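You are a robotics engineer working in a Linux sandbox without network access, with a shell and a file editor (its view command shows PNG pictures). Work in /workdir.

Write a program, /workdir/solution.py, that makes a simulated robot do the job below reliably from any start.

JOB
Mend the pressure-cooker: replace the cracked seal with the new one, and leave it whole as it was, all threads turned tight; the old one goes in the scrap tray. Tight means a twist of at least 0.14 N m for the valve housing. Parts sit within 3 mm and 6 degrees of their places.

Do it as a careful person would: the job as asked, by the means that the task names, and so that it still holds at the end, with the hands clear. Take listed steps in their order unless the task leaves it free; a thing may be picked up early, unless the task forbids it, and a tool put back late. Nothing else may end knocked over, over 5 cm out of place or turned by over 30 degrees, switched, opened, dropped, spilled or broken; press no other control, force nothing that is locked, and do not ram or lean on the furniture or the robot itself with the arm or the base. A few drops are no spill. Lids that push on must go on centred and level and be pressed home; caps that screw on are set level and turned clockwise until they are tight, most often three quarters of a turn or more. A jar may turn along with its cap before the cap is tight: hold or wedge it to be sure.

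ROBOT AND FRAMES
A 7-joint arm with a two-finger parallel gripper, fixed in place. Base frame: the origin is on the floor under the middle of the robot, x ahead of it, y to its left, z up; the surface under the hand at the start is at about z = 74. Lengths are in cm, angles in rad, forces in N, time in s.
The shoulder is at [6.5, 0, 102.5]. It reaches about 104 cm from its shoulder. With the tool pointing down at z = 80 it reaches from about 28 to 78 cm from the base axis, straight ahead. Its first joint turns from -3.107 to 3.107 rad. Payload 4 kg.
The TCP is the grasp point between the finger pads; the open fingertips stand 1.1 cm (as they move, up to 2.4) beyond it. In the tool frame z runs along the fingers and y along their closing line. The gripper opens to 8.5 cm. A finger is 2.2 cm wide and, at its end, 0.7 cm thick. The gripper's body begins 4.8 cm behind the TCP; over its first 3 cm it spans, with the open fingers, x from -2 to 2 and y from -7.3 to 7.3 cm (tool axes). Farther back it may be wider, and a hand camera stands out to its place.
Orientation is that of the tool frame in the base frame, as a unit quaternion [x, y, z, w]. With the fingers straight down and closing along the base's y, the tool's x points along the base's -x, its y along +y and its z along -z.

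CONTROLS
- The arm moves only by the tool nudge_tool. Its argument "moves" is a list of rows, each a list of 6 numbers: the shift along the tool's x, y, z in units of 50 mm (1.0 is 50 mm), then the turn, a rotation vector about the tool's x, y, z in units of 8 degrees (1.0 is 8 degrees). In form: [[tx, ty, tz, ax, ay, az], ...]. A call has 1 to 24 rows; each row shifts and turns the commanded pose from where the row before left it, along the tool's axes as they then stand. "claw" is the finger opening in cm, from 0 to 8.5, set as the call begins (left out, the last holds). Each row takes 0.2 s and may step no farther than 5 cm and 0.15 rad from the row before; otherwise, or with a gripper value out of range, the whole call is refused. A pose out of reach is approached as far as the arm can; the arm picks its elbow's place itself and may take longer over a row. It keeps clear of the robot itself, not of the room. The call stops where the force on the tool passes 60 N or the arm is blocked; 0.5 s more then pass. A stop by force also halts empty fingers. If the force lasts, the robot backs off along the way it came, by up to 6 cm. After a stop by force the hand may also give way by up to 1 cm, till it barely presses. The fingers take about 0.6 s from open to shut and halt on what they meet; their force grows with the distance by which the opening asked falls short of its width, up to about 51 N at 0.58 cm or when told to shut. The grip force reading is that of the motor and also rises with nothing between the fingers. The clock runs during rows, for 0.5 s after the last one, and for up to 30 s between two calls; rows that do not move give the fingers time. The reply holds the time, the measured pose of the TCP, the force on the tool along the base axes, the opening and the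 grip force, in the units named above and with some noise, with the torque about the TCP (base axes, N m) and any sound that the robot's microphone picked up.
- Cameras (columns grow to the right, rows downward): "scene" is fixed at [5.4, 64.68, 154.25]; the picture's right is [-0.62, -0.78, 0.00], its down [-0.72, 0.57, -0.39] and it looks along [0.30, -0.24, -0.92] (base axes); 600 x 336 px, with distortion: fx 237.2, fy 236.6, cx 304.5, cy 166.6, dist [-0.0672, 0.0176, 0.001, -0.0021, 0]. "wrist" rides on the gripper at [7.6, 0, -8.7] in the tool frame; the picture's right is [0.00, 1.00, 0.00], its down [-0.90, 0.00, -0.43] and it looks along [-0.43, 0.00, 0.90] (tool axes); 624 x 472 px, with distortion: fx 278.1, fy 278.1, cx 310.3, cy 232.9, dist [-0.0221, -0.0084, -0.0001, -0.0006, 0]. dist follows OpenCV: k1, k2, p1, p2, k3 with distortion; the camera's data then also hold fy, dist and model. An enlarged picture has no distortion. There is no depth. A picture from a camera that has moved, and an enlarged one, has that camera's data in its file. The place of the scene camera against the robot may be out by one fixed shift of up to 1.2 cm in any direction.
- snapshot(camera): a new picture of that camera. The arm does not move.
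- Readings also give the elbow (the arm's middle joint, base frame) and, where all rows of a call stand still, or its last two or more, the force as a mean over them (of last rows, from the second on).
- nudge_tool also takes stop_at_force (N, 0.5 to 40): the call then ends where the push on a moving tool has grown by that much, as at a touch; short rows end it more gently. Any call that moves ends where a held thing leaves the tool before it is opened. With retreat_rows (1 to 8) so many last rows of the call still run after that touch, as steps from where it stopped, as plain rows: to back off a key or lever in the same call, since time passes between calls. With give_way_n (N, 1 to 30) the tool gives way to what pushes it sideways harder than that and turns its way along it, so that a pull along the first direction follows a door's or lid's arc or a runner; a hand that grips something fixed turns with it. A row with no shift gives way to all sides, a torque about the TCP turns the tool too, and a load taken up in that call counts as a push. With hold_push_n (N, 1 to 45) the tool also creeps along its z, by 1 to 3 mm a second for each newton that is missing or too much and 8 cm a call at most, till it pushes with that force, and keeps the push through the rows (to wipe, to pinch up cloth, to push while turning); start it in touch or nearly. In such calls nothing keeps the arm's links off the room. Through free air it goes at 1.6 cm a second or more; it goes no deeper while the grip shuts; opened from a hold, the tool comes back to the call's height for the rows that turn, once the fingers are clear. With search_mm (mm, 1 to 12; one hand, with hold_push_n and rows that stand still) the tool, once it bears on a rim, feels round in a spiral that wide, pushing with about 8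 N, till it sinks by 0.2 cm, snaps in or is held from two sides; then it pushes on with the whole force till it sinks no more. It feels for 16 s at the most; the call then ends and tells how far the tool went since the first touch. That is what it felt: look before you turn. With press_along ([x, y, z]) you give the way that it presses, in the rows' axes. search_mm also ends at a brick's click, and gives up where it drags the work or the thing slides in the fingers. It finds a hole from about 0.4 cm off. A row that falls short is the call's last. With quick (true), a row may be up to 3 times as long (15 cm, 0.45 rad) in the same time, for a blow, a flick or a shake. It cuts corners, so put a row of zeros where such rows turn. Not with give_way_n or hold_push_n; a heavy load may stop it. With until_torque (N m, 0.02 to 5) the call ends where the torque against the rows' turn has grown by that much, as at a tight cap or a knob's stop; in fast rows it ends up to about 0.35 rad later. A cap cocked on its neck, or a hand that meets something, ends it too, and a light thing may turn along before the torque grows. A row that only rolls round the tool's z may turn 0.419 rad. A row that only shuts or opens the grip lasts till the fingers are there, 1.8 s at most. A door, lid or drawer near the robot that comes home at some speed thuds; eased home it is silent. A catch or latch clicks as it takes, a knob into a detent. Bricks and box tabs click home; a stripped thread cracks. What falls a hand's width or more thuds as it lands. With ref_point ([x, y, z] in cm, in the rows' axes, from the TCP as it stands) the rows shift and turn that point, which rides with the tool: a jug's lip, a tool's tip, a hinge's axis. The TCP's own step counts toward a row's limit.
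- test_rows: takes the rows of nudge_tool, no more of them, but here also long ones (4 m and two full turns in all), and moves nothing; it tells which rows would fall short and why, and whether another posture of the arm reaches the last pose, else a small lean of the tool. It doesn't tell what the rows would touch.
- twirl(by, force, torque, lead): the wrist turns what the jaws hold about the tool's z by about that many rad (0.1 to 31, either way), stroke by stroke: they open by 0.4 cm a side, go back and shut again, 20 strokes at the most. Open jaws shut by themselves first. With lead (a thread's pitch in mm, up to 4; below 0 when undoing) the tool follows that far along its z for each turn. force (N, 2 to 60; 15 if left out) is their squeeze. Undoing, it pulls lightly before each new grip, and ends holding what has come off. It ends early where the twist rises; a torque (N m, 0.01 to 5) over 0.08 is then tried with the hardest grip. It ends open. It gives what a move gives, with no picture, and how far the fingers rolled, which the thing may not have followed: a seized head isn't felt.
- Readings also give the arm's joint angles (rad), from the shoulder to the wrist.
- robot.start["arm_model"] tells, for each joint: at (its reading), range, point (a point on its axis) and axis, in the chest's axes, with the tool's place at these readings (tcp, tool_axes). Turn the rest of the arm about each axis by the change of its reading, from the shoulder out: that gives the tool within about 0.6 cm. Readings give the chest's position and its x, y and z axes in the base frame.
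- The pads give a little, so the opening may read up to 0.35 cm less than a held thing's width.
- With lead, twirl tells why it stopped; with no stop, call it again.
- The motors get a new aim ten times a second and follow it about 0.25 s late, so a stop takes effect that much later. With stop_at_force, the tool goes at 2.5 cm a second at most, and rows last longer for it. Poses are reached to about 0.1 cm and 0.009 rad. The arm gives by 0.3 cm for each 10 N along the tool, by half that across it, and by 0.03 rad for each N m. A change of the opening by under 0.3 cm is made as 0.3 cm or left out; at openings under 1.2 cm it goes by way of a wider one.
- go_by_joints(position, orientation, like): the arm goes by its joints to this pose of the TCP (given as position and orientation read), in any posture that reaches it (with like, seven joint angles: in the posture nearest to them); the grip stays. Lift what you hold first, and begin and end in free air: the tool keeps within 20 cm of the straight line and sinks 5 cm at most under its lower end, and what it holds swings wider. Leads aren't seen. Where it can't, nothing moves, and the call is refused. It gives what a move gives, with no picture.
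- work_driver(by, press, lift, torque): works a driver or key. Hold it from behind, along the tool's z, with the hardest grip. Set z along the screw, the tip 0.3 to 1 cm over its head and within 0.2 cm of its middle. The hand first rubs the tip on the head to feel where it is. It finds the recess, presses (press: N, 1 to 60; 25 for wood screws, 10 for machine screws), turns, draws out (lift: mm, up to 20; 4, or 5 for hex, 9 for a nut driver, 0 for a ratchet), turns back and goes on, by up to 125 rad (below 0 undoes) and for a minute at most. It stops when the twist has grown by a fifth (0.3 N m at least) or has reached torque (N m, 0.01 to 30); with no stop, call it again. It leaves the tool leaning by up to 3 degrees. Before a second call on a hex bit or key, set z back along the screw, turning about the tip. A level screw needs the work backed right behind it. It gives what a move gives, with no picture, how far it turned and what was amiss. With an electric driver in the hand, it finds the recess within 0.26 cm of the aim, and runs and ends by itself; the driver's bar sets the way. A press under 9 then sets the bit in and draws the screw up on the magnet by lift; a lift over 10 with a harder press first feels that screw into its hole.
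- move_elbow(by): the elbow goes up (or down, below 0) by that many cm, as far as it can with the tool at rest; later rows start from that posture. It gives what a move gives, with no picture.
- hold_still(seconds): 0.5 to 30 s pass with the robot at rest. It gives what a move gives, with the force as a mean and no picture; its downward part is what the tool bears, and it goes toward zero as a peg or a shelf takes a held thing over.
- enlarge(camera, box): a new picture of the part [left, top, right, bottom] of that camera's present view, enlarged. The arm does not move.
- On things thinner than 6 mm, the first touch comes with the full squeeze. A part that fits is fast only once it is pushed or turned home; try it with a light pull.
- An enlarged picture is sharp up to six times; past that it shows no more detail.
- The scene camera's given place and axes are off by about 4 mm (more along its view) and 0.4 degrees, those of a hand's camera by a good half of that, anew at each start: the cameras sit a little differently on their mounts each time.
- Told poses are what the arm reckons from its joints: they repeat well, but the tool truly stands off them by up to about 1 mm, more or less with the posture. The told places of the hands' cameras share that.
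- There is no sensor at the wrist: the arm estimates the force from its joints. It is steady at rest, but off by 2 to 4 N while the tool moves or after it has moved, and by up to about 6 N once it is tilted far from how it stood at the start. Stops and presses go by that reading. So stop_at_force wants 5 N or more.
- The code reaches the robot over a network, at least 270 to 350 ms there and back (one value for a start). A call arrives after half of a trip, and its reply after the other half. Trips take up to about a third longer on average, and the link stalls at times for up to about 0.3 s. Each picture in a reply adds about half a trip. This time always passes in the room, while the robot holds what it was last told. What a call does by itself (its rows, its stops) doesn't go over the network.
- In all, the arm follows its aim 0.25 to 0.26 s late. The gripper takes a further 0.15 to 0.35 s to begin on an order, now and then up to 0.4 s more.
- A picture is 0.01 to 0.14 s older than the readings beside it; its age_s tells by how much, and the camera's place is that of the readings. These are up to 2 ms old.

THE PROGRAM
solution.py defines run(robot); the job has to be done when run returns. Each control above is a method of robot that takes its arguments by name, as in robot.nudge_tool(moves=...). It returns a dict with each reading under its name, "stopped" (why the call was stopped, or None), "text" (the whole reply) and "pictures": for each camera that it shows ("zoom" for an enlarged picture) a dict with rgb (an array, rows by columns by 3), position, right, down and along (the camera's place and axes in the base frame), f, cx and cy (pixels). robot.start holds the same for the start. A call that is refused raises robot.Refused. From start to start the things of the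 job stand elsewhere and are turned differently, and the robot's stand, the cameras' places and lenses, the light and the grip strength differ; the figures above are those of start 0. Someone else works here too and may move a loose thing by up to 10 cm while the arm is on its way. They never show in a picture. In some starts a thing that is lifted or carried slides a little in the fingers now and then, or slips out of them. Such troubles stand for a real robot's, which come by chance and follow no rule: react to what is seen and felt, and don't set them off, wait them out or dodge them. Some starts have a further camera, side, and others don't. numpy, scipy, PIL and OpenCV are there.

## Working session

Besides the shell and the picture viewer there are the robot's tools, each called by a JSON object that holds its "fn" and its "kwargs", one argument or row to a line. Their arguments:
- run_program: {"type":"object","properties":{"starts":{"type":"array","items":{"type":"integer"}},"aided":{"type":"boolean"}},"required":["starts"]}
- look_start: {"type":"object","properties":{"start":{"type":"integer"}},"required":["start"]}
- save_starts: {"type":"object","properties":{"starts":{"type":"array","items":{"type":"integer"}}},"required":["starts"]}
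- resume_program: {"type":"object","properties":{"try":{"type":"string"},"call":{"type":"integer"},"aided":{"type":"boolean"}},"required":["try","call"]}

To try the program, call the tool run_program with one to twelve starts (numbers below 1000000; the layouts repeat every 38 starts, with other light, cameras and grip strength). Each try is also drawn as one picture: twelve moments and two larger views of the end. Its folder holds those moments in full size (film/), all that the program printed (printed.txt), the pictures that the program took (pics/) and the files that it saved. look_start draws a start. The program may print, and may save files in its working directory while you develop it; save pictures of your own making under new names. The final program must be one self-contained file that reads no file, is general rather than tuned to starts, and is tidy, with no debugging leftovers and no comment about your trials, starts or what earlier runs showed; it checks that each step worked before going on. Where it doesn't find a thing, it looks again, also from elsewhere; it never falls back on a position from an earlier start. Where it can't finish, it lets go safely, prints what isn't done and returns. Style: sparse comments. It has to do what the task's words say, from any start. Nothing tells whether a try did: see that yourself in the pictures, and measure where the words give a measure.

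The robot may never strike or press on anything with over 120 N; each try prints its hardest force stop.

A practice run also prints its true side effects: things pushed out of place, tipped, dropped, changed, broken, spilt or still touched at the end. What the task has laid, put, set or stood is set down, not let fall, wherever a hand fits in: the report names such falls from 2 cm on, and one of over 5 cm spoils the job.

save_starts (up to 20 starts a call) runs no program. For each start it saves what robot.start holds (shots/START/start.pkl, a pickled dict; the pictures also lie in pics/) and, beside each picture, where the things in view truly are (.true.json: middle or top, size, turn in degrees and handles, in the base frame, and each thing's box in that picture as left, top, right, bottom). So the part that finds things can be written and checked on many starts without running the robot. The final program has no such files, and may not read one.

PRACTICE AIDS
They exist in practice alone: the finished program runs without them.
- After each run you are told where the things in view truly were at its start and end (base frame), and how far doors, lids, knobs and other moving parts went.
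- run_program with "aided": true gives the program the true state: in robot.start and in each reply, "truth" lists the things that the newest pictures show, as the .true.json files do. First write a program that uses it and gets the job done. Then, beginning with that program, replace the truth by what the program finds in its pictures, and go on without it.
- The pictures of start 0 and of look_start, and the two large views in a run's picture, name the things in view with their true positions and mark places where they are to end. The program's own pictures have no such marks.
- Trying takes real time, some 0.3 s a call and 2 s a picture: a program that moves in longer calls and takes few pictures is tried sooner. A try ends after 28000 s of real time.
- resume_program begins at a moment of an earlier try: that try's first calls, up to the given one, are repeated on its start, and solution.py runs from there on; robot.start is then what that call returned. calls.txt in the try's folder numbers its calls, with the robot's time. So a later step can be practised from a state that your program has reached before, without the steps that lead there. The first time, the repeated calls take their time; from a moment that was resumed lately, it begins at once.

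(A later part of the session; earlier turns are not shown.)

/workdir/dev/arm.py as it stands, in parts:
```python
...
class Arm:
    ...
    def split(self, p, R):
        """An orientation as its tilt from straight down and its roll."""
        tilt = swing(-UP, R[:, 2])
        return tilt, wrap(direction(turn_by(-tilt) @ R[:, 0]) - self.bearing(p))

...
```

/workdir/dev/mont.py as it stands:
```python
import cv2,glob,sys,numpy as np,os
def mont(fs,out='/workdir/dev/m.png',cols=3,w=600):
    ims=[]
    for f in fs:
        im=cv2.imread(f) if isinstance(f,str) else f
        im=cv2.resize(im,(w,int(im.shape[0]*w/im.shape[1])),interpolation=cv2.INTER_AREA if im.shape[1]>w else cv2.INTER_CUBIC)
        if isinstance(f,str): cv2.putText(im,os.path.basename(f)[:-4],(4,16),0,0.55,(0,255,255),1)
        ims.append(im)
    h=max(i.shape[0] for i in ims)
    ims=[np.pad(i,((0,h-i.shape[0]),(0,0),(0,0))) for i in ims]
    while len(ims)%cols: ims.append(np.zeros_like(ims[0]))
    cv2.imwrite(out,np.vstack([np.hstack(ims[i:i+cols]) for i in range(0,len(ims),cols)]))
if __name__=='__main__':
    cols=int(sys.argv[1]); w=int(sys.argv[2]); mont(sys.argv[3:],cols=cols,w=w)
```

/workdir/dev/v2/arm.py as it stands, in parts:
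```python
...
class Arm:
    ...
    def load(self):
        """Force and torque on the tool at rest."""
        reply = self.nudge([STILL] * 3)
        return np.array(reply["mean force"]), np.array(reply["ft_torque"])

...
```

{"fn": "run_program", "kwargs": {
  "starts": [112,113,114,115,116,117,118,119,120,121,122,123]
}}

```text
start 112: the program ran to its end; ended at 652 s after 344 calls; force stops 0; side effects: none; picture: runs/037_start112/film.png
truly, at the start (base frame, cm): pressure cooker middle [58.6, 42.3, 81.7], turned 46.0 degrees; new seal middle [59.8, 1.7, 74.4], turned -103.0 degrees; valve plunger middle [55.1, 38.7, 91.1], turned 46.0 degrees; steam hood middle [55.1, 38.7, 89.2], turned 46.0 degrees; cooker scrap top [73.9, 3.2, 74.4], turned 17.0 degrees
truly, at the end (base frame, cm): pressure cooker middle [58.4, 42.3, 81.7], turned 45.0 degrees; valve plunger middle [54.9, 38.8, 91.1], turned 45.0 degrees; steam hood middle [54.9, 38.7, 89.2], turned 45.0 degrees; cracked seal middle [73.9, 3.4, 74.8], turned 9.0 degrees; cooker scrap top [74.0, 3.2, 74.4], turned 17.0 degrees; scrap tray middle [74.0, 3.2, 75.3], turned 17.0 degrees; leaflet middle [96.0, 32.2, 87.3], turned -98.0 degrees

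start 113: the program ran to its end; ended at 645 s after 364 calls; force stops 0; side effects: none; picture: runs/037_start113/film.png
truly, at the start (base frame, cm): pressure cooker middle [69.6, 12.8, 81.7], turned 76.0 degrees; new seal middle [70.4, -14.1, 74.4], turned 72.0 degrees; steam hood middle [68.4, 8.0, 89.2], turned 76.0 degrees; cooker scrap top [66.1, -27.6, 74.4], turned 15.0 degrees; scrap tray middle [66.1, -27.6, 75.3], turned 15.0 degrees
truly, at the end (base frame, cm): pressure cooker middle [69.5, 12.9, 81.7], turned 75.0 degrees; valve plunger middle [68.3, 8.0, 91.1], turned 76.0 degrees; steam hood middle [68.3, 8.0, 89.2], turned 80.0 degrees; cracked seal middle [66.3, -27.5, 74.8], turned 46.0 degrees; cooker scrap top [66.1, -27.6, 74.4], turned 15.0 degrees; scrap tray middle [66.1, -27.6, 75.3], turned 15.0 degrees

start 114: the program ran to its end; ended at 640 s after 348 calls; force stops 0; side effects: none; picture: runs/037_start114/film.png
truly, at the start (base frame, cm): pressure cooker middle [25.6, 52.1, 81.7], turned 109.0 degrees; new seal middle [51.8, 37.3, 74.4], turned 127.0 degrees; valve plunger middle [27.3, 47.4, 91.1], turned 109.0 degrees; steam hood middle [27.3, 47.4, 89.2], turned 109.0 degrees; cooker scrap top [61.9, 42.1, 74.4], turned -57.0 degrees
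truly, at the end (base frame, cm): pressure cooker middle [25.7, 51.8, 81.7], turned 109.0 degrees; steam hood middle [27.3, 47.1, 89.2], turned 109.0 degrees; cracked seal middle [62.0, 42.2, 74.8], turned 80.0 degrees; cooker scrap top [61.9, 42.2, 74.4], turned -57.0 degrees; scrap tray middle [61.9, 42.2, 75.3], turned -57.0 degrees; leaflet middle [66.4, 68.2, 87.3], turned -35.0 degrees

start 115: the program ran to its end; ended at 641 s after 359 calls; force stops 0; side effects: none; picture: runs/037_start115/film.png
truly, at the start (base frame, cm): pressure cooker middle [43.0, 59.3, 81.7], turned 131.0 degrees; new seal middle [41.0, 37.0, 74.4], turned -92.0 degrees; valve plunger middle [46.3, 55.5, 91.1], turned 131.0 degrees; steam hood middle [46.3, 55.5, 89.2], turned 131.0 degrees; cooker scrap top [62.4, 32.3, 74.4], turned -61.0 degrees; scrap tray middle [62.4, 32.3, 75.3], turned -61.0 degrees
truly, at the end (base frame, cm): pressure cooker middle [43.2, 59.6, 81.7], turned 124.0 degrees; valve plunger middle [45.9, 55.4, 91.1], turned 124.0 degrees; steam hood middle [45.9, 55.4, 89.2], turned 132.0 degrees; cracked seal middle [62.5, 32.5, 74.8], turned 104.0 degrees; cooker scrap top [62.4, 32.3, 74.4], turned -61.0 degrees; scrap tray middle [62.4, 32.3, 75.3], turned -61.0 degrees

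start 116: the program ran to its end; ended at 659 s after 350 calls; force stops 0; side effects: none; picture: runs/037_start116/film.png
truly, at the start (base frame, cm): pressure cooker middle [31.7, -64.6, 81.7], turned -30.0 degrees; steam hood middle [27.4, -62.1, 89.2], turned -30.0 degrees; cooker scrap top [-1.4, -80.8, 74.4], turned -152.0 degrees
truly, at the end (base frame, cm): pressure cooker middle [31.0, -64.9, 81.7], turned -37.0 degrees; valve plunger middle [27.0, -61.9, 91.1], turned -38.0 degrees; steam hood middle [27.1, -61.9, 89.2], turned -30.0 degrees; cracked seal middle [-1.5, -81.0, 74.8], turned -57.0 degrees; cooker scrap top [-1.4, -80.9, 74.4], turned -152.0 degrees; scrap tray middle [-1.4, -80.9, 75.3], turned -152.0 degrees; leaflet middle [19.0, -104.4, 87.3], turned -169.0 degrees

start 117: the program ran to its end; ended at 658 s after 346 calls; force stops 0; side effects: none; picture: runs/037_start117/film.png
truly, at the start (base frame, cm): pressure cooker middle [30.3, 63.1, 81.7], turned 116.0 degrees; new seal middle [54.9, 29.3, 74.4], turned 6.0 degrees; steam hood middle [32.5, 58.6, 89.2], turned 116.0 degrees; cooker scrap top [59.0, 40.4, 74.4], turned -34.0 degrees
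truly, at the end (base frame, cm): pressure cooker middle [30.3, 62.8, 81.7], turned 116.0 degrees; valve plunger middle [32.6, 58.3, 91.1], turned 117.0 degrees; steam hood middle [32.5, 58.3, 89.2], turned 116.0 degrees; cracked seal middle [59.1, 40.4, 74.8], turned 88.0 degrees; cooker scrap top [59.0, 40.4, 74.4], turned -34.0 degrees; scrap tray middle [59.0, 40.4, 75.3], turned -34.0 degrees; leaflet middle [68.8, 73.8, 87.3], turned -32.0 degrees

start 118: the program ran to its end; ended at 618 s after 342 calls; force stops 0; side effects: none; picture: runs/037_start118/film.png
truly, at the start (base frame, cm): pressure cooker middle [24.3, 66.1, 81.7], turned 134.0 degrees; new seal middle [35.9, 39.1, 74.4], turned -43.0 degrees; valve plunger middle [27.8, 62.5, 91.1], turned 134.0 degrees; steam hood middle [27.8, 62.5, 89.2], turned 134.0 degrees; cooker scrap top [54.8, 48.8, 74.4], turned 70.0 degrees
truly, at the end (base frame, cm): pressure cooker middle [24.3, 65.9, 81.7], turned 134.0 degrees; new seal middle [27.7, 62.4, 88.6], turned -27.0 degrees; valve plunger middle [27.7, 62.3, 91.1], turned 133.0 degrees; steam hood middle [27.7, 62.3, 89.2], turned 135.0 degrees; cracked seal middle [54.9, 48.9, 74.8], turned 110.0 degrees; cooker scrap top [54.8, 48.8, 74.4], turned 70.0 degrees; scrap tray middle [54.8, 48.8, 75.3], turned 70.0 degrees

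start 119: the program ran to its end; ended at 748 s after 395 calls; force stops 0; side effects: none; picture: runs/037_start119/film.png
truly, at the start (base frame, cm): pressure cooker middle [27.1, 64.5, 81.7], turned 128.0 degrees; new seal middle [51.2, 43.8, 74.4], turned 66.0 degrees; steam hood middle [30.2, 60.6, 89.2], turned 128.0 degrees; cooker scrap top [66.0, 36.3, 74.4], turned 82.0 degrees
truly, at the end (base frame, cm): pressure cooker middle [27.0, 64.3, 81.7], turned 127.0 degrees; steam hood middle [30.0, 60.3, 89.2], turned -85.0 degrees; cracked seal middle [66.0, 36.3, 74.8], turned 102.0 degrees; cooker scrap top [66.0, 36.3, 74.4], turned 82.0 degrees; scrap tray middle [66.0, 36.3, 75.3], turned 82.0 degrees
Trying again: the hood has slipped out.

start 120: the program ran to its end; ended at 676 s after 359 calls; force stops 0; side effects: none; picture: runs/037_start120/film.png
truly, at the start (base frame, cm): pressure cooker middle [20.5, 61.5, 81.7], turned 102.0 degrees; new seal middle [55.4, 36.1, 74.4], turned -88.0 degrees; valve plunger middle [21.5, 56.6, 91.1], turned 102.0 degrees; steam hood middle [21.5, 56.6, 89.2], turned 102.0 degrees; cooker scrap top [60.1, 49.0, 74.4], turned 178.0 degrees
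truly, at the end (base frame, cm): pressure cooker middle [20.5, 61.2, 81.7], turned 102.0 degrees; new seal middle [21.6, 56.3, 88.6], turned -50.0 degrees; valve plunger middle [21.6, 56.3, 91.1], turned 149.0 degrees; steam hood middle [21.5, 56.3, 89.2], turned 101.0 degrees; cracked seal middle [60.3, 49.1, 74.8], turned 70.0 degrees; cooker scrap top [60.2, 49.0, 74.4], turned 178.0 degrees; scrap tray middle [60.2, 49.0, 75.3], turned 178.0 degrees; leaflet middle [47.6, 81.8, 87.3], turned -47.0 degrees

start 121: the program ran to its end; ended at 1007 s after 526 calls; force stops 0; side effects: none; picture: runs/037_start121/film.png
truly, at the start (base frame, cm): pressure cooker middle [53.0, -47.7, 81.7], turned 24.0 degrees; new seal middle [21.2, -55.6, 74.4], turned -169.0 degrees; steam hood middle [48.5, -49.7, 89.2], turned 24.0 degrees; cooker scrap top [24.8, -71.9, 74.4], turned -48.0 degrees
truly, at the end (base frame, cm): pressure cooker middle [52.8, -47.5, 81.7], turned 23.0 degrees; valve plunger middle [48.3, -49.6, 91.1], turned 120.0 degrees; steam hood middle [48.3, -49.5, 89.2], turned 24.0 degrees; cracked seal middle [24.8, -71.9, 74.8], turned -4.0 degrees; cooker scrap top [24.8, -71.9, 74.4], turned -48.0 degrees; scrap tray middle [24.8, -71.9, 75.3], turned -48.0 degrees; leaflet middle [59.6, -84.2, 87.3], turned -131.0 degrees
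Trying again: the plunger has slipped out.
Trying again: the plunger has slipped out.
Trying again: the housing has slipped out.
Trying again: something is in the way of the housing.
Trying again: the housing has slipped out.

start 122: the program ran to its end; ended at 678 s after 362 calls; force stops 0; side effects: none; picture: runs/037_start122/film.png
truly, at the start (base frame, cm): pressure cooker middle [33.3, 61.2, 81.7], turned 75.0 degrees; new seal middle [52.6, 40.2, 74.4], turned 38.0 degrees; valve plunger middle [32.0, 56.4, 91.1], turned 75.0 degrees; steam hood middle [32.0, 56.4, 89.2], turned 75.0 degrees; cooker scrap top [72.6, 54.2, 74.4], turned -34.0 degrees
truly, at the end (base frame, cm): pressure cooker middle [33.3, 61.2, 81.7], turned 75.0 degrees; steam hood middle [32.0, 56.3, 89.2], turned 75.0 degrees; cracked seal middle [72.9, 54.6, 74.8], turned 47.0 degrees; cooker scrap top [72.6, 54.2, 74.4], turned -34.0 degrees; scrap tray middle [72.6, 54.2, 75.3], turned -34.0 degrees; leaflet middle [75.9, 81.1, 87.3], turned -52.0 degrees
Trying again: the new seal has slipped out.

start 123: the program ran to its end; ended at 618 s after 339 calls; force stops 0; side effects: none; picture: runs/037_start123/film.png
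truly, at the start (base frame, cm): pressure cooker middle [18.7, 61.1, 81.7], turned 138.0 degrees; new seal middle [35.2, 38.6, 74.4], turned 169.0 degrees; valve plunger middle [22.4, 57.7, 91.1], turned 138.0 degrees; steam hood middle [22.4, 57.7, 89.2], turned 138.0 degrees; cooker scrap top [54.0, 51.6, 74.4], turned -74.0 degrees
truly, at the end (base frame, cm): pressure cooker middle [18.9, 61.2, 81.7], turned 134.0 degrees; valve plunger middle [22.4, 57.6, 91.1], turned 132.0 degrees; steam hood middle [22.4, 57.6, 89.2], turned 138.0 degrees; cracked seal middle [54.0, 51.7, 74.8], turned 111.0 degrees; cooker scrap top [54.1, 51.6, 74.4], turned -74.0 degrees; scrap tray middle [54.1, 51.6, 75.3], turned -74.0 degrees; leaflet middle [58.7, 84.6, 87.3], turned -49.0 degrees
```

```bash
cd /workdir/dev; cat > fin2.py <<'E'
# per start: seal seated, housing after screwing, hood on, tray
import sys,glob,cv2,json,numpy as np
from mont import mont
ims=[]
for s in sys.argv[2:]:
    fs=sorted(glob.glob(f'/workdir/runs/{sys.argv[1]}_start{s}/pics/*_zoom.png'))
    ns=[int(f.split('/')[-1][:3]) for f in fs]
    eye=np.array([json.load(open(f[:-4]+'.json'))['position'] for f in fs])
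    hood=len(fs)-3; same=[i for i in range(len(fs)) if np.linalg.norm(eye[i]-eye[hood])<1.2]
    pick=[i for i in same if i>len(fs)*0.4][-4:]
    for i in pick:
        im=cv2.imread(fs[i]); cv2.putText(im,s+':%d'%ns[i],(4,40),0,1.4,(255,0,255),3); ims.append(im)
    ims+=[np.zeros_like(im)]*(4-len(pick))
mont(ims,cols=8,w=200)
E
python3 fin2.py 037 112 113 114 115 116 117 118 119 120 121 122 123
```

```text
(no output)
```

View /workdir/dev/m.png

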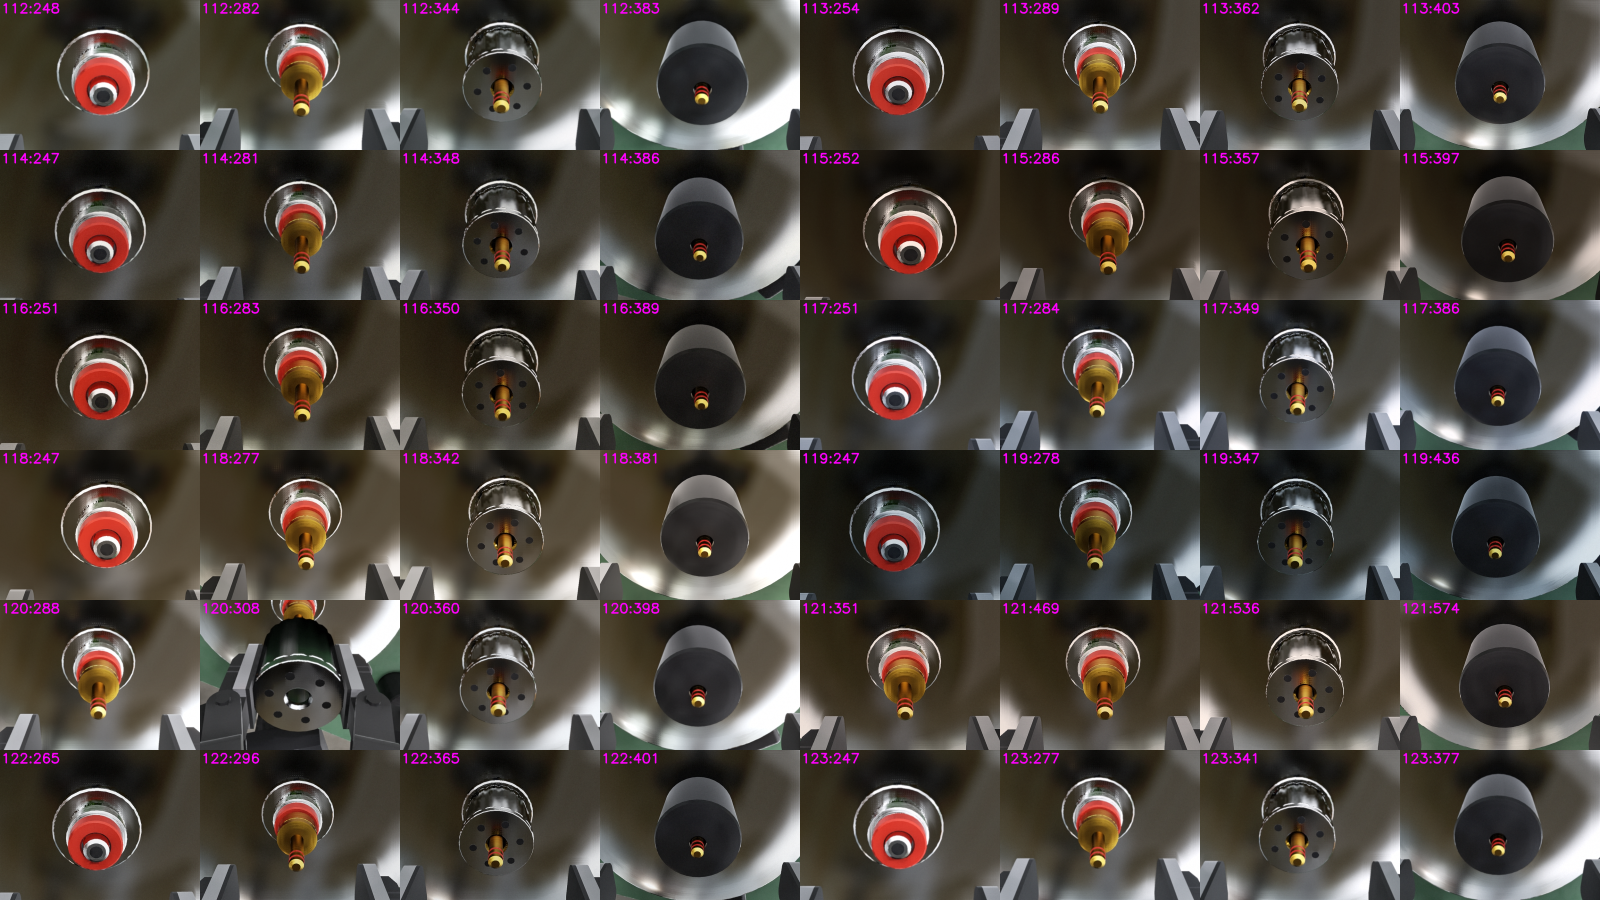

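View /workdir/runs/037_start121/film.png

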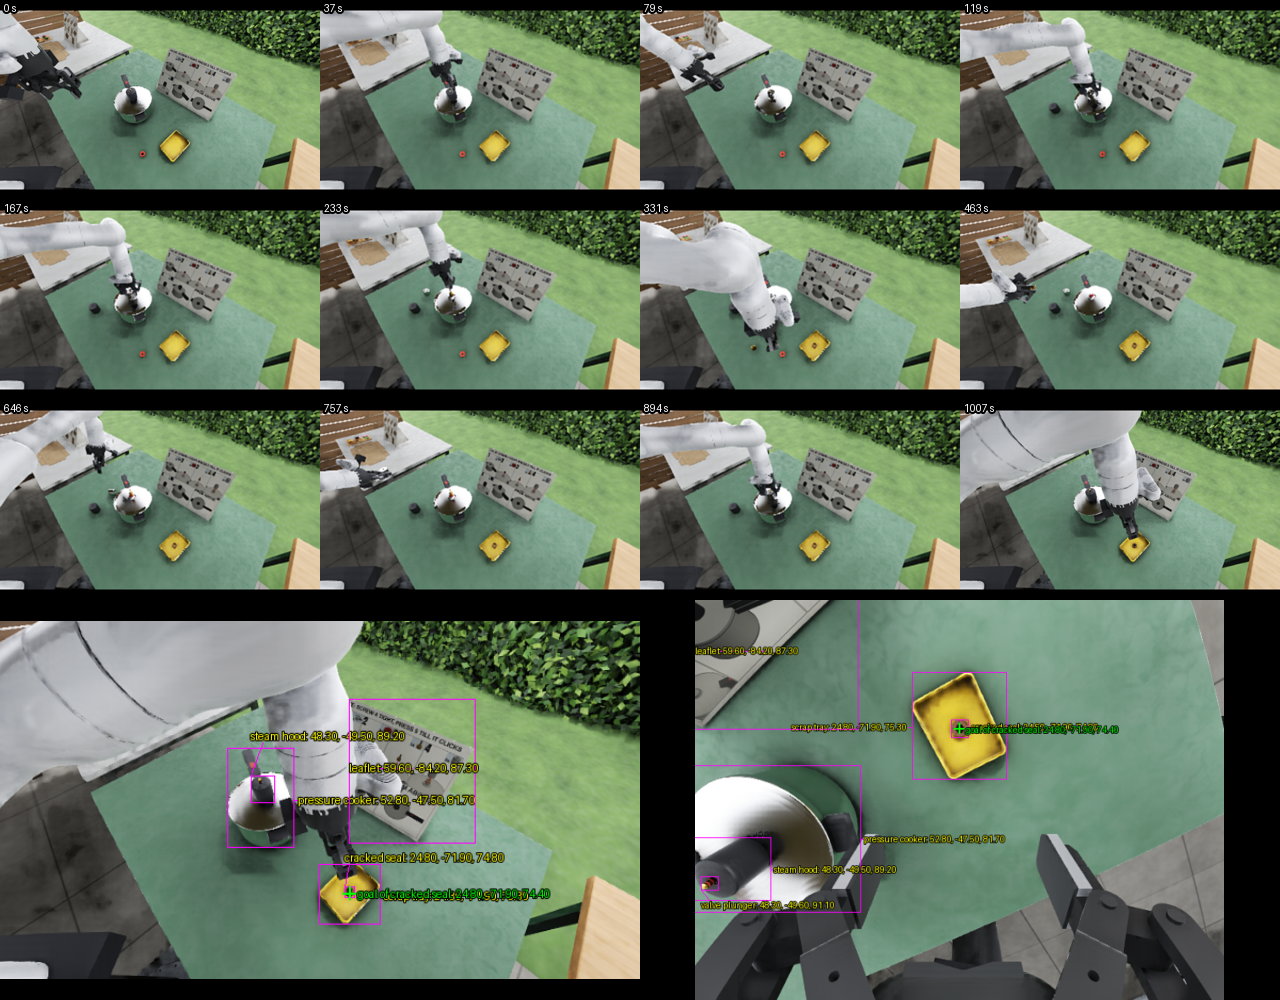

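```bash
cd /workdir/dev; mkdir -p v5; cp arm.py see.py parts.py eyes.py job.py ../solution.py v5/
```

```text
(no output)
```

{"fn": "run_program", "kwargs": {
  "starts": [108,124,125,126,127,128,129,130,131,132,133,134]
}}

```text
start 108: the program ran to its end; ended at 660 s after 350 calls; force stops 0; side effects: none; picture: runs/038_start108/film.png
truly, at the start (base frame, cm): pressure cooker middle [29.2, 67.2, 81.7], turned 120.0 degrees; new seal middle [38.5, 39.5, 74.4], turned 156.0 degrees; valve plunger middle [31.7, 62.9, 91.1], turned 120.0 degrees; steam hood middle [31.7, 62.9, 89.2], turned 120.0 degrees; cooker scrap top [51.3, 42.3, 74.4], turned -50.0 degrees
truly, at the end (base frame, cm): pressure cooker middle [29.1, 67.1, 81.7], turned 120.0 degrees; steam hood middle [31.6, 62.8, 89.2], turned 119.0 degrees; cracked seal middle [51.1, 42.4, 74.8], turned 95.0 degrees; cooker scrap top [51.3, 42.3, 74.4], turned -50.0 degrees; scrap tray middle [51.3, 42.3, 75.3], turned -50.0 degrees; leaflet middle [64.4, 72.0, 87.3], turned -47.0 degrees

start 124: the program ran to its end; ended at 2052 s after 995 calls; force stops 0; side effects: none; picture: runs/038_start124/film.png
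truly, at the start (base frame, cm): pressure cooker middle [47.9, -45.8, 81.7], turned -10.0 degrees; new seal middle [24.1, -59.4, 74.4], turned 22.0 degrees; steam hood middle [43.0, -45.0, 89.2], turned -10.0 degrees; cooker scrap top [27.6, -72.6, 74.4], turned -135.0 degrees
truly, at the end (base frame, cm): pressure cooker middle [47.8, -45.7, 81.8], turned -10.0 degrees; new seal middle [42.8, -44.8, 88.6], turned 51.0 degrees; valve plunger middle [53.7, -18.8, 76.0], turned 41.0 degrees; valve housing middle [63.0, -28.9, 76.0], turned 109.0 degrees; steam hood middle [57.1, -22.2, 76.6], turned 16.0 degrees; cracked seal middle [27.7, -72.6, 74.8], turned -35.0 degrees; cooker scrap top [27.7, -72.6, 74.4], turned -135.0 degrees; scrap tray middle [27.7, -72.6, 75.3], turned -135.0 degrees
Trying again: the plunger has slipped out.
Trying again: the plunger is not to be seen.
Trying again: the fingers missed the plunger.
Trying again: the plunger is not to be seen.
Trying again: the fingers missed the plunger.
Trying again: the plunger is not to be seen.
Trying again: the plunger is not to be seen.
Trying again: the plunger is not to be seen.
Stopped: the fingers missed the plunger.
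Not done: the plunger has not been fitted.
Not done: the housing has not been fitted.
Not done: the hood has not been fitted.

start 125: the program ran to its end; ended at 649 s after 364 calls; force stops 0; side effects: none; picture: runs/038_start125/film.png
truly, at the start (base frame, cm): pressure cooker middle [34.7, 49.8, 81.7], turned 76.0 degrees; new seal middle [53.2, 37.0, 74.4], turned 32.0 degrees; valve plunger middle [33.5, 44.9, 91.1], turned 76.0 degrees; steam hood middle [33.5, 44.9, 89.2], turned 76.0 degrees; cooker scrap top [68.6, 40.2, 74.4], turned -58.0 degrees
truly, at the end (base frame, cm): pressure cooker middle [35.0, 49.6, 81.7], turned 70.0 degrees; steam hood middle [33.3, 44.9, 89.2], turned 76.0 degrees; cracked seal middle [68.7, 40.4, 74.8], turned 51.0 degrees; cooker scrap top [68.6, 40.2, 74.4], turned -58.0 degrees; scrap tray middle [68.6, 40.2, 75.3], turned -58.0 degrees; leaflet middle [73.8, 65.5, 87.3], turned -46.0 degrees

start 126: the program ran to its end; ended at 676 s after 355 calls; force stops 0; side effects: none; picture: runs/038_start126/film.png
truly, at the start (base frame, cm): pressure cooker middle [25.8, 65.5, 81.7], turned 119.0 degrees; new seal middle [45.8, 41.3, 74.4], turned 83.0 degrees; steam hood middle [28.3, 61.1, 89.2], turned 119.0 degrees; cooker scrap top [62.1, 50.0, 74.4], turned -28.0 degrees
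truly, at the end (base frame, cm): pressure cooker middle [25.8, 65.0, 81.7], turned 119.0 degrees; new seal middle [28.3, 60.7, 88.6], turned 106.0 degrees; valve plunger middle [28.3, 60.6, 91.1], turned 121.0 degrees; steam hood middle [28.2, 60.6, 89.2], turned 120.0 degrees; cracked seal middle [62.1, 50.0, 74.8], turned 91.0 degrees; cooker scrap top [62.1, 50.0, 74.4], turned -28.0 degrees; scrap tray middle [62.1, 50.0, 75.3], turned -28.0 degrees; leaflet middle [61.3, 78.2, 87.3], turned -43.0 degrees

start 127: the program ran to its end; ended at 647 s after 359 calls; force stops 0; side effects: none; picture: runs/038_start127/film.png
truly, at the start (base frame, cm): pressure cooker middle [21.9, 64.1, 81.7], turned 94.0 degrees; new seal middle [37.0, 38.2, 74.4], turned -179.0 degrees; valve plunger middle [22.3, 59.1, 91.1], turned 94.0 degrees; steam hood middle [22.3, 59.1, 89.2], turned 94.0 degrees; cooker scrap top [47.7, 46.1, 74.4], turned -45.0 degrees; scrap tray middle [47.7, 46.1, 75.3], turned -45.0 degrees
truly, at the end (base frame, cm): pressure cooker middle [22.0, 64.0, 81.7], turned 91.0 degrees; valve plunger middle [22.1, 59.0, 91.1], turned 101.0 degrees; steam hood middle [22.1, 59.0, 89.2], turned 95.0 degrees; cracked seal middle [47.8, 46.1, 74.8], turned 67.0 degrees; cooker scrap top [47.7, 46.1, 74.4], turned -45.0 degrees; scrap tray middle [47.7, 46.1, 75.3], turned -45.0 degrees

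start 128: the program ran to its end; ended at 636 s after 349 calls; force stops 0; side effects: none; picture: runs/038_start128/film.png
truly, at the start (base frame, cm): pressure cooker middle [42.3, 63.3, 81.7], turned 49.0 degrees; new seal middle [51.1, 33.4, 74.4], turned -31.0 degrees; steam hood middle [39.0, 59.6, 89.2], turned 49.0 degrees; cooker scrap top [61.5, 44.6, 74.4], turned -19.0 degrees
truly, at the end (base frame, cm): pressure cooker middle [42.5, 62.4, 81.7], turned 41.0 degrees; valve plunger middle [38.8, 59.2, 91.1], turned 41.0 degrees; steam hood middle [38.7, 59.2, 89.2], turned 50.0 degrees; cracked seal middle [61.6, 44.5, 74.8], turned 27.0 degrees; cooker scrap top [61.5, 44.6, 74.4], turned -19.0 degrees; scrap tray middle [61.5, 44.6, 75.3], turned -19.0 degrees

start 129: the program ran to its end; ended at 649 s after 357 calls; force stops 0; side effects: none; picture: runs/038_start129/film.png
truly, at the start (base frame, cm): pressure cooker middle [42.5, 58.2, 81.7], turned 69.0 degrees; new seal middle [68.1, 35.8, 74.4], turned -128.0 degrees; valve plunger middle [40.7, 53.5, 91.1], turned 69.0 degrees; steam hood middle [40.7, 53.5, 89.2], turned 69.0 degrees; cooker scrap top [75.4, 47.8, 74.4], turned -35.0 degrees
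truly, at the end (base frame, cm): pressure cooker middle [42.4, 58.2, 81.7], turned 69.0 degrees; valve plunger middle [40.7, 53.5, 91.1], turned 69.0 degrees; steam hood middle [40.6, 53.5, 89.2], turned 69.0 degrees; cracked seal middle [75.3, 48.0, 74.8], turned 47.0 degrees; cooker scrap top [75.4, 47.8, 74.4], turned -35.0 degrees; scrap tray middle [75.4, 47.8, 75.3], turned -35.0 degrees

start 130: the program ran to its end; ended at 621 s after 351 calls; force stops 0; side effects: none; picture: runs/038_start130/film.png
truly, at the start (base frame, cm): pressure cooker middle [33.7, 56.7, 81.7], turned 82.0 degrees; new seal middle [52.8, 30.5, 74.4], turned 171.0 degrees; valve plunger middle [33.1, 51.8, 91.1], turned 82.0 degrees; steam hood middle [33.1, 51.8, 89.2], turned 82.0 degrees; cooker scrap top [64.2, 42.1, 74.4], turned -134.0 degrees
truly, at the end (base frame, cm): pressure cooker middle [34.2, 56.2, 81.7], turned 74.0 degrees; steam hood middle [32.8, 51.4, 89.2], turned 83.0 degrees; cracked seal middle [64.3, 42.3, 74.8], turned 56.0 degrees; cooker scrap top [64.2, 42.2, 74.4], turned -134.0 degrees; scrap tray middle [64.2, 42.2, 75.3], turned -134.0 degrees; leaflet middle [70.4, 72.6, 87.3], turned -34.0 degrees

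start 131: the program ran to its end; ended at 656 s after 352 calls; force stops 0; side effects: none; picture: runs/038_start131/film.png
truly, at the start (base frame, cm): pressure cooker middle [39.3, 56.8, 81.7], turned 116.0 degrees; new seal middle [58.0, 29.0, 74.4], turned 83.0 degrees; steam hood middle [41.4, 52.3, 89.2], turned 116.0 degrees; cooker scrap top [67.5, 33.5, 74.4], turned -30.0 degrees
truly, at the end (base frame, cm): pressure cooker middle [39.1, 56.6, 81.7], turned 115.0 degrees; valve plunger middle [41.3, 52.1, 91.1], turned 114.0 degrees; steam hood middle [41.3, 52.1, 89.2], turned 115.0 degrees; cracked seal middle [67.6, 33.4, 74.8], turned 89.0 degrees; cooker scrap top [67.7, 33.5, 74.4], turned -30.0 degrees; scrap tray middle [67.7, 33.5, 75.3], turned -30.0 degrees

start 132: the program ran to its end; ended at 692 s after 383 calls; force stops 0; side effects: none; picture: runs/038_start132/film.png
truly, at the start (base frame, cm): pressure cooker middle [55.7, -42.9, 81.7], turned 56.0 degrees; new seal middle [29.2, -60.0, 74.4], turned 60.0 degrees; steam hood middle [53.0, -47.0, 89.2], turned 56.0 degrees; cooker scrap top [35.9, -71.1, 74.4], turned 110.0 degrees
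truly, at the end (base frame, cm): pressure cooker middle [56.4, -43.2, 81.7], turned 47.0 degrees; valve plunger middle [53.1, -46.9, 91.1], turned 48.0 degrees; steam hood middle [53.0, -46.9, 89.2], turned 69.0 degrees; cracked seal middle [35.9, -71.2, 74.8], turned 43.0 degrees; cooker scrap top [35.9, -71.1, 74.4], turned 110.0 degrees; scrap tray middle [35.9, -71.1, 75.3], turned 110.0 degrees; leaflet middle [66.2, -77.6, 87.3], turned -129.0 degrees
Trying again: the hood has slipped out.
Trying again: the housing has shifted in the fingers.

start 133: the program ran to its end; ended at 657 s after 349 calls; force stops 0; side effects: none; picture: runs/038_start133/film.png
truly, at the start (base frame, cm): pressure cooker middle [43.1, 50.5, 81.7], turned 130.0 degrees; new seal middle [52.6, 25.5, 74.4], turned -107.0 degrees; valve plunger middle [46.3, 46.7, 91.1], turned 130.0 degrees; steam hood middle [46.3, 46.7, 89.2], turned 130.0 degrees; cooker scrap top [73.4, 35.2, 74.4], turned -79.0 degrees
truly, at the end (base frame, cm): pressure cooker middle [43.3, 50.8, 81.7], turned 125.0 degrees; steam hood middle [46.2, 46.7, 89.2], turned 130.0 degrees; cracked seal middle [73.5, 35.4, 74.8], turned 106.0 degrees; cooker scrap top [73.5, 35.2, 74.4], turned -79.0 degrees; scrap tray middle [73.5, 35.2, 75.3], turned -79.0 degrees; leaflet middle [84.9, 56.0, 87.3], turned -47.0 degrees

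start 134: the program ran to its end; ended at 700 s after 381 calls; force stops 0; side effects: none; picture: runs/038_start134/film.png
truly, at the start (base frame, cm): pressure cooker middle [35.4, 59.3, 81.7], turned 138.0 degrees; new seal middle [62.1, 38.4, 74.4], turned -120.0 degrees; steam hood middle [39.1, 55.9, 89.2], turned 138.0 degrees; cooker scrap top [69.4, 48.6, 74.4], turned 132.0 degrees
truly, at the end (base frame, cm): pressure cooker middle [35.3, 59.3, 81.7], turned 137.0 degrees; new seal middle [38.9, 55.9, 88.6], turned -88.0 degrees; valve plunger middle [38.9, 55.9, 91.1], turned 135.0 degrees; steam hood middle [38.9, 55.9, 89.2], turned 137.0 degrees; cracked seal middle [69.4, 48.7, 74.8], turned 114.0 degrees; cooker scrap top [69.4, 48.6, 74.4], turned 132.0 degrees; scrap tray middle [69.4, 48.6, 75.3], turned 132.0 degrees; leaflet middle [78.9, 76.3, 87.3], turned -60.0 degrees
Trying again: the plunger has slipped out.
```

```bash
cd /workdir/dev; ls ../runs/038_start124/pics | grep png | sed 's/_zoom.png/z/;s/_wrist.png/w/' | tr '\n' ' ' | cut -c1-2600; cat hook.py
```

```text
000_scene.png 000_side.png 000w 001_scene.png 002_side.png 006w 011z 018z 025z 030w 031z 034z 039z 043z 045z 050z 052z 057z 060z 066z 074z 076z 1000z 1003w 1004z 1005z 1006z 1007z 1008z 1009z 1010z 1011z 1012z 1013z 1014z 1015z 1016z 1017z 1018z 1019z 1022w 1023z 1024z 1025z 1026z 1027z 1028z 1029z 1030z 1031z 1032z 1033z 1034z 1035z 1036z 1039w 1040z 1041z 1042z 1044z 1045z 1046z 1047z 1053z 1055z 110z 114z 125z 129z 131z 135z 139z 144z 151z 153z 155z 160z 162z 166z 169z 174z 181z 184z 186z 191z 193z 196w 201z 204z 209z 210z 216z 220z 222z 224z 225z 231z 232z 234z 236z 240z 251z 256z 259z 261z 263z 264z 269z 270z 275w 276z 277z 279z 283z 284z 289w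 290z 291z 292z 293z 294z 295z 296z 297z 298z 300z 301z 302z 303z 304z 305z 306z 310w 311z 312z 313z 314z 315z 316z 317z 318z 319z 320z 321z 323z 324z 327w 328z 329z 330z 331z 332z 333z 334z 336z 337z 338z 339z 340z 341z 342z 343z 344z 348w 349z 350z 352z 356z 357z 361w 362z 363z 364z 365z 367z 368z 369z 370z 371z 372z 373z 374z 375z 376z 377z 381w 382z 383z 384z 385z 386z 387z 388z 389z 390z 391z 392z 393z 394z 398w 399z 400z 401z 402z 403z 404z 405z 406z 407z 408z 409z 410z 411z 412z 414z 415z 418w 419z 420z 422z 426z 427z 431w 432z 433z 435z 436z 437z 438z 439z 440z 441z 442z 443z 444z 445z 446z 447z 448z 451w 452z 454z 455z 456z 457z 458z 459z 460z 461z 462z 463z 464z 465z 468w 469z 470z 471z 473z 474z 475z 476z 477z 478z 479z 480z 481z 482z 483z 484z 485z 488w 489z 490z 493z 495z 496z 497z 498z 499z 500z 501z 502z 503z 504z 505z 508w 509z 510z 511z 513z 514z 515z 516z 517z 518z 524z 525z 529z 531z 545z 546z 550w 551z 552z 554z 558z 559z 563w 564z 565z 566z 567z 568z 569z 571z 572z 573z 574z 575z 576z 577z 578z 579z 582w 583z 584z 585z 586z 587z 588z 589z 590z 591z 592z 593z 594z 596z 598z 603w 604z 605z 606z 607z 608z 609z 610z 611z 612z 613z 614z 615z 616z 617z 618z 619z 623w 624z 625z 627z 629z 630z 631z 632z 633z 634z 635z 636z 637z 638z 639z 642w 643z 644z 645z 646z 647z 648z 649z 651z 652z 653z 654z 660z 661z 665z 667z 680z 681z 686w 687z 688z 690z 694z 695z 699w 700z 701z 702z 703z 704z 705z 706z 707z 708z 709z 710z 711z 712z 713z 714z 717w 718z 719z 720z 722z 723z 724z 725z 726z 727z 728z 729z 730z 731z 734w 735z 736z 737z 738z 739z 740z 741z 742z 743z 744z 745z 746z 747z 748z 749z 750z 754w 755z 756z 757z 758z 759z 760z 761z 762z 763z 764z 765z 766z 767z 770w 771z 772z 773z 774z 775z 776z 777z 778z 784z 785z 789w 791z 792z 794z 798z 799z 803w 804z 805z 806z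 807z 808z 809z 810z 811z 812z 813z 814z 815z 816z 817z 818z 819z 822w 823z 824z 825z 826z 827z 828z 829z 830z 832z 833z 834z 835z 836z 839w 840


import pickle, time, traceback
LOG = open('log.txt', 'w')
def log(*a): LOG.write(' '.join(map(str, a)) + '\n'); LOG.flush()
TR, REC, NOW = {}, [], [0.0]
TN = {'cracked seal': 'cracked seal', 'new seal': 'new seal', 'plunger': 'valve plunger', 'housing': 'valve housing', 'hood': 'steam hood'}
def f2(v): return np.round(v, 2).tolist()
def show(x):
    if isinstance(x, Pose): return f'Pose({f2(x.foot)} tilt {np.degrees(x.tilt):.0f} s={x.score:.2f})'
    if isinstance(x, Part): return x.name
    if isinstance(x, np.ndarray): return str(f2(x)) if x.size < 5 else 'arr'
    if isinstance(x, (list, tuple)): return '[' + ','.join(show(y) for y in x[:2]) + ('..' if len(x) > 2 else '') + ']'
    if isinstance(x, float): return '%.2f' % x
    return str(x)[:40]
_call = Arm.call
def call(self, control, **args):
    try: r = _call(self, control, **args)
    except Trouble as e:
        log(f"  t={self.state['clock']} {control} RAISED {e} p={self.state['position']} heard={self.heard[-30:]}"); NOW[0] = self.state['clock']; raise
    for t in r.get('truth', []) or []: TR[t['name']] = dict(t, t=NOW[0])
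    if 'position' in r:
        NOW[0] = r['clock']
        std = ('joints allow','stopped','mean force','clock','position','orientation','wrist_force','ft_torque','finger_gap','grasp_force','joint angles','elbow','chest position','chest axes')
        extra = [l[:110] for l in r['text'].split('\n') if l and not l.startswith(std)]
        a = {k: (f2(v) if isinstance(v, float) else v) for k, v in args.items() if k not in ('moves', 'press_along', 'orientation', 'like')}
        log(f"  t={r['clock']} {control[:5]}{len(args.get('moves',[]))} {a or ''} p={r['position']} F={r['wrist_force']} Tz={r['ft_torque'][2]} gap={r['finger_gap']} g={r['grasp_force']} j={np.round(r['joint angles'],2).tolist()} {(r['stopped'] or '')[:200]} {extra or ''}")
    return r
Arm.call = call
_placed = Eyes.placed
def placed(self, picture):
    v = _placed(self, picture); v.n = len(REC)
    q = dict(picture); q['rgb'] = cv2.imencode('.jpg', picture['rgb'][:, :, ::-1], [1, 95])[1]
    REC.append(dict(pic=q, p=v.p, R=v.R, eye=v.eye.copy(), gap=self.arm.gap, t=NOW[0], fits=[], truth=dict(TR)))
    return v
Eyes.placed = placed
_best = best_fit
def best_fit(view, shape, guesses, span, slack):
    t = time.process_time(); f = _best(view, shape, guesses, span, slack)
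    REC[view.n]['fits'].append((shape.rings, shape.rims, f.foot, f.axis, f.score))
    log(f'   fit pic{view.n} n={len(guesses)} span={span} {show(f)} d={f2(f.foot - guesses[0].foot)} cpu={time.process_time() - t:.1f}')
    return f
def traced(cls, name, entry=True):
    fn = getattr(cls, name)
    def wrapper(self, *a, **k):
        if entry: log(f'# t={NOW[0]} {name}', *map(show, a))
        try: out = fn(self, *a, **k)
        except Trouble as e:
            if not getattr(e, 'logged', 0): log(f'## t={NOW[0]} TROUBLE in {name}: {e}'); e.logged = 1
            raise
        more = ''
        if name.startswith('examine') and out and TN[a[0].name] in TR:
            t = TR[TN[a[0].name]]; more = f"err={f2(out.point(a[0].shape.height / 2) - t['centre'])} ttilt={t.get('tilt')}"
        if name == 'calibrate': more = f'shift={f2(self.eyes.shift)} valve={f2(self.valve)}'
        if name == 'sight_valve': more = f'valve={f2(self.valve)}'
        if name == 'sight_tray': more = ''
        if cls is Hold: more = f'slide={f2(self.slide[::2])} foot={f2(self.foot)} axis={f2(self.axis)}'
        if name == 'grasp': more = f'{f2(out.p)} roll={self.arm.split(out.p, out.R)[1]:.2f} lean={np.arcsin(out.R[2, 0]):.2f} w={out.width:.1f} ready={int(out.ready)}'
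        if (out is not None and name != 'grasp') or more or name.startswith('examine'): log(f'#   {name} -> {show(out) if name != "grasp" else ""} {more}')
        return out
    setattr(cls, name, wrapper)
for n in 'find_cooker calibrate search find sight_valve sight_tray take put_down unscrew screw press offer fit_next confirm check_scrap back_off survey lower clear_away'.split(): traced(Mender, n)
for n in 'examine examine_seated grasp free_spot in_tray pull'.split(): traced(Mender, n, False)
traced(Hold, 'follow', False)
_roll = Arm.roll
def roll(self, *a, **k):
    b = self.roll_now(); r = _roll(self, *a, **k)
    if 'until_torque' in k: log(f"#   gained {b - self.roll_now():.2f} {'*' if r['stopped'] else ''}")
    return r
Arm.roll = roll
_run = run
def run(robot):
    try: _run(robot)
    except Exception: log('## CRASH', traceback.format_exc()); print('CRASH')
    finally: log('## END', NOW[0]); pickle.dump(REC, open('rec.pkl', 'wb'))
```

View /workdir/runs/038_start124/film.png

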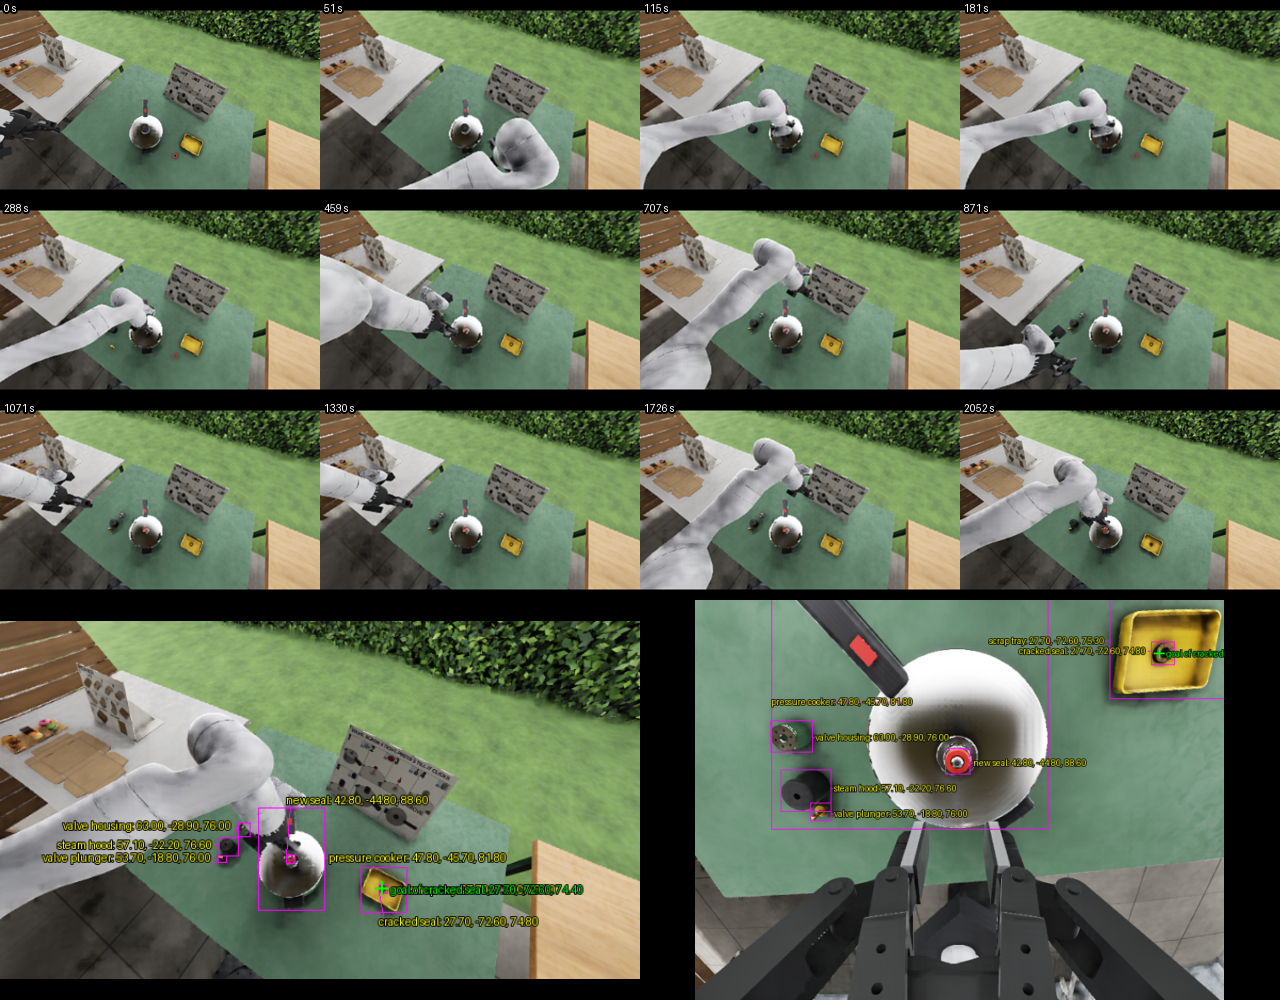

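```bash
cd /workdir/dev; python3 - <<'E'
from mont import mont
import glob
def P(n): return glob.glob('/workdir/runs/038_start124/pics/%03d_*.png'%n)[0]
mont([P(n) for n in (259,264,269,270,275,276,277,279,283,284,289,290,291,292,348,349,350,352,356,357,518,524,529,531)],cols=6,w=270)
E
```

```text
(no output)
```

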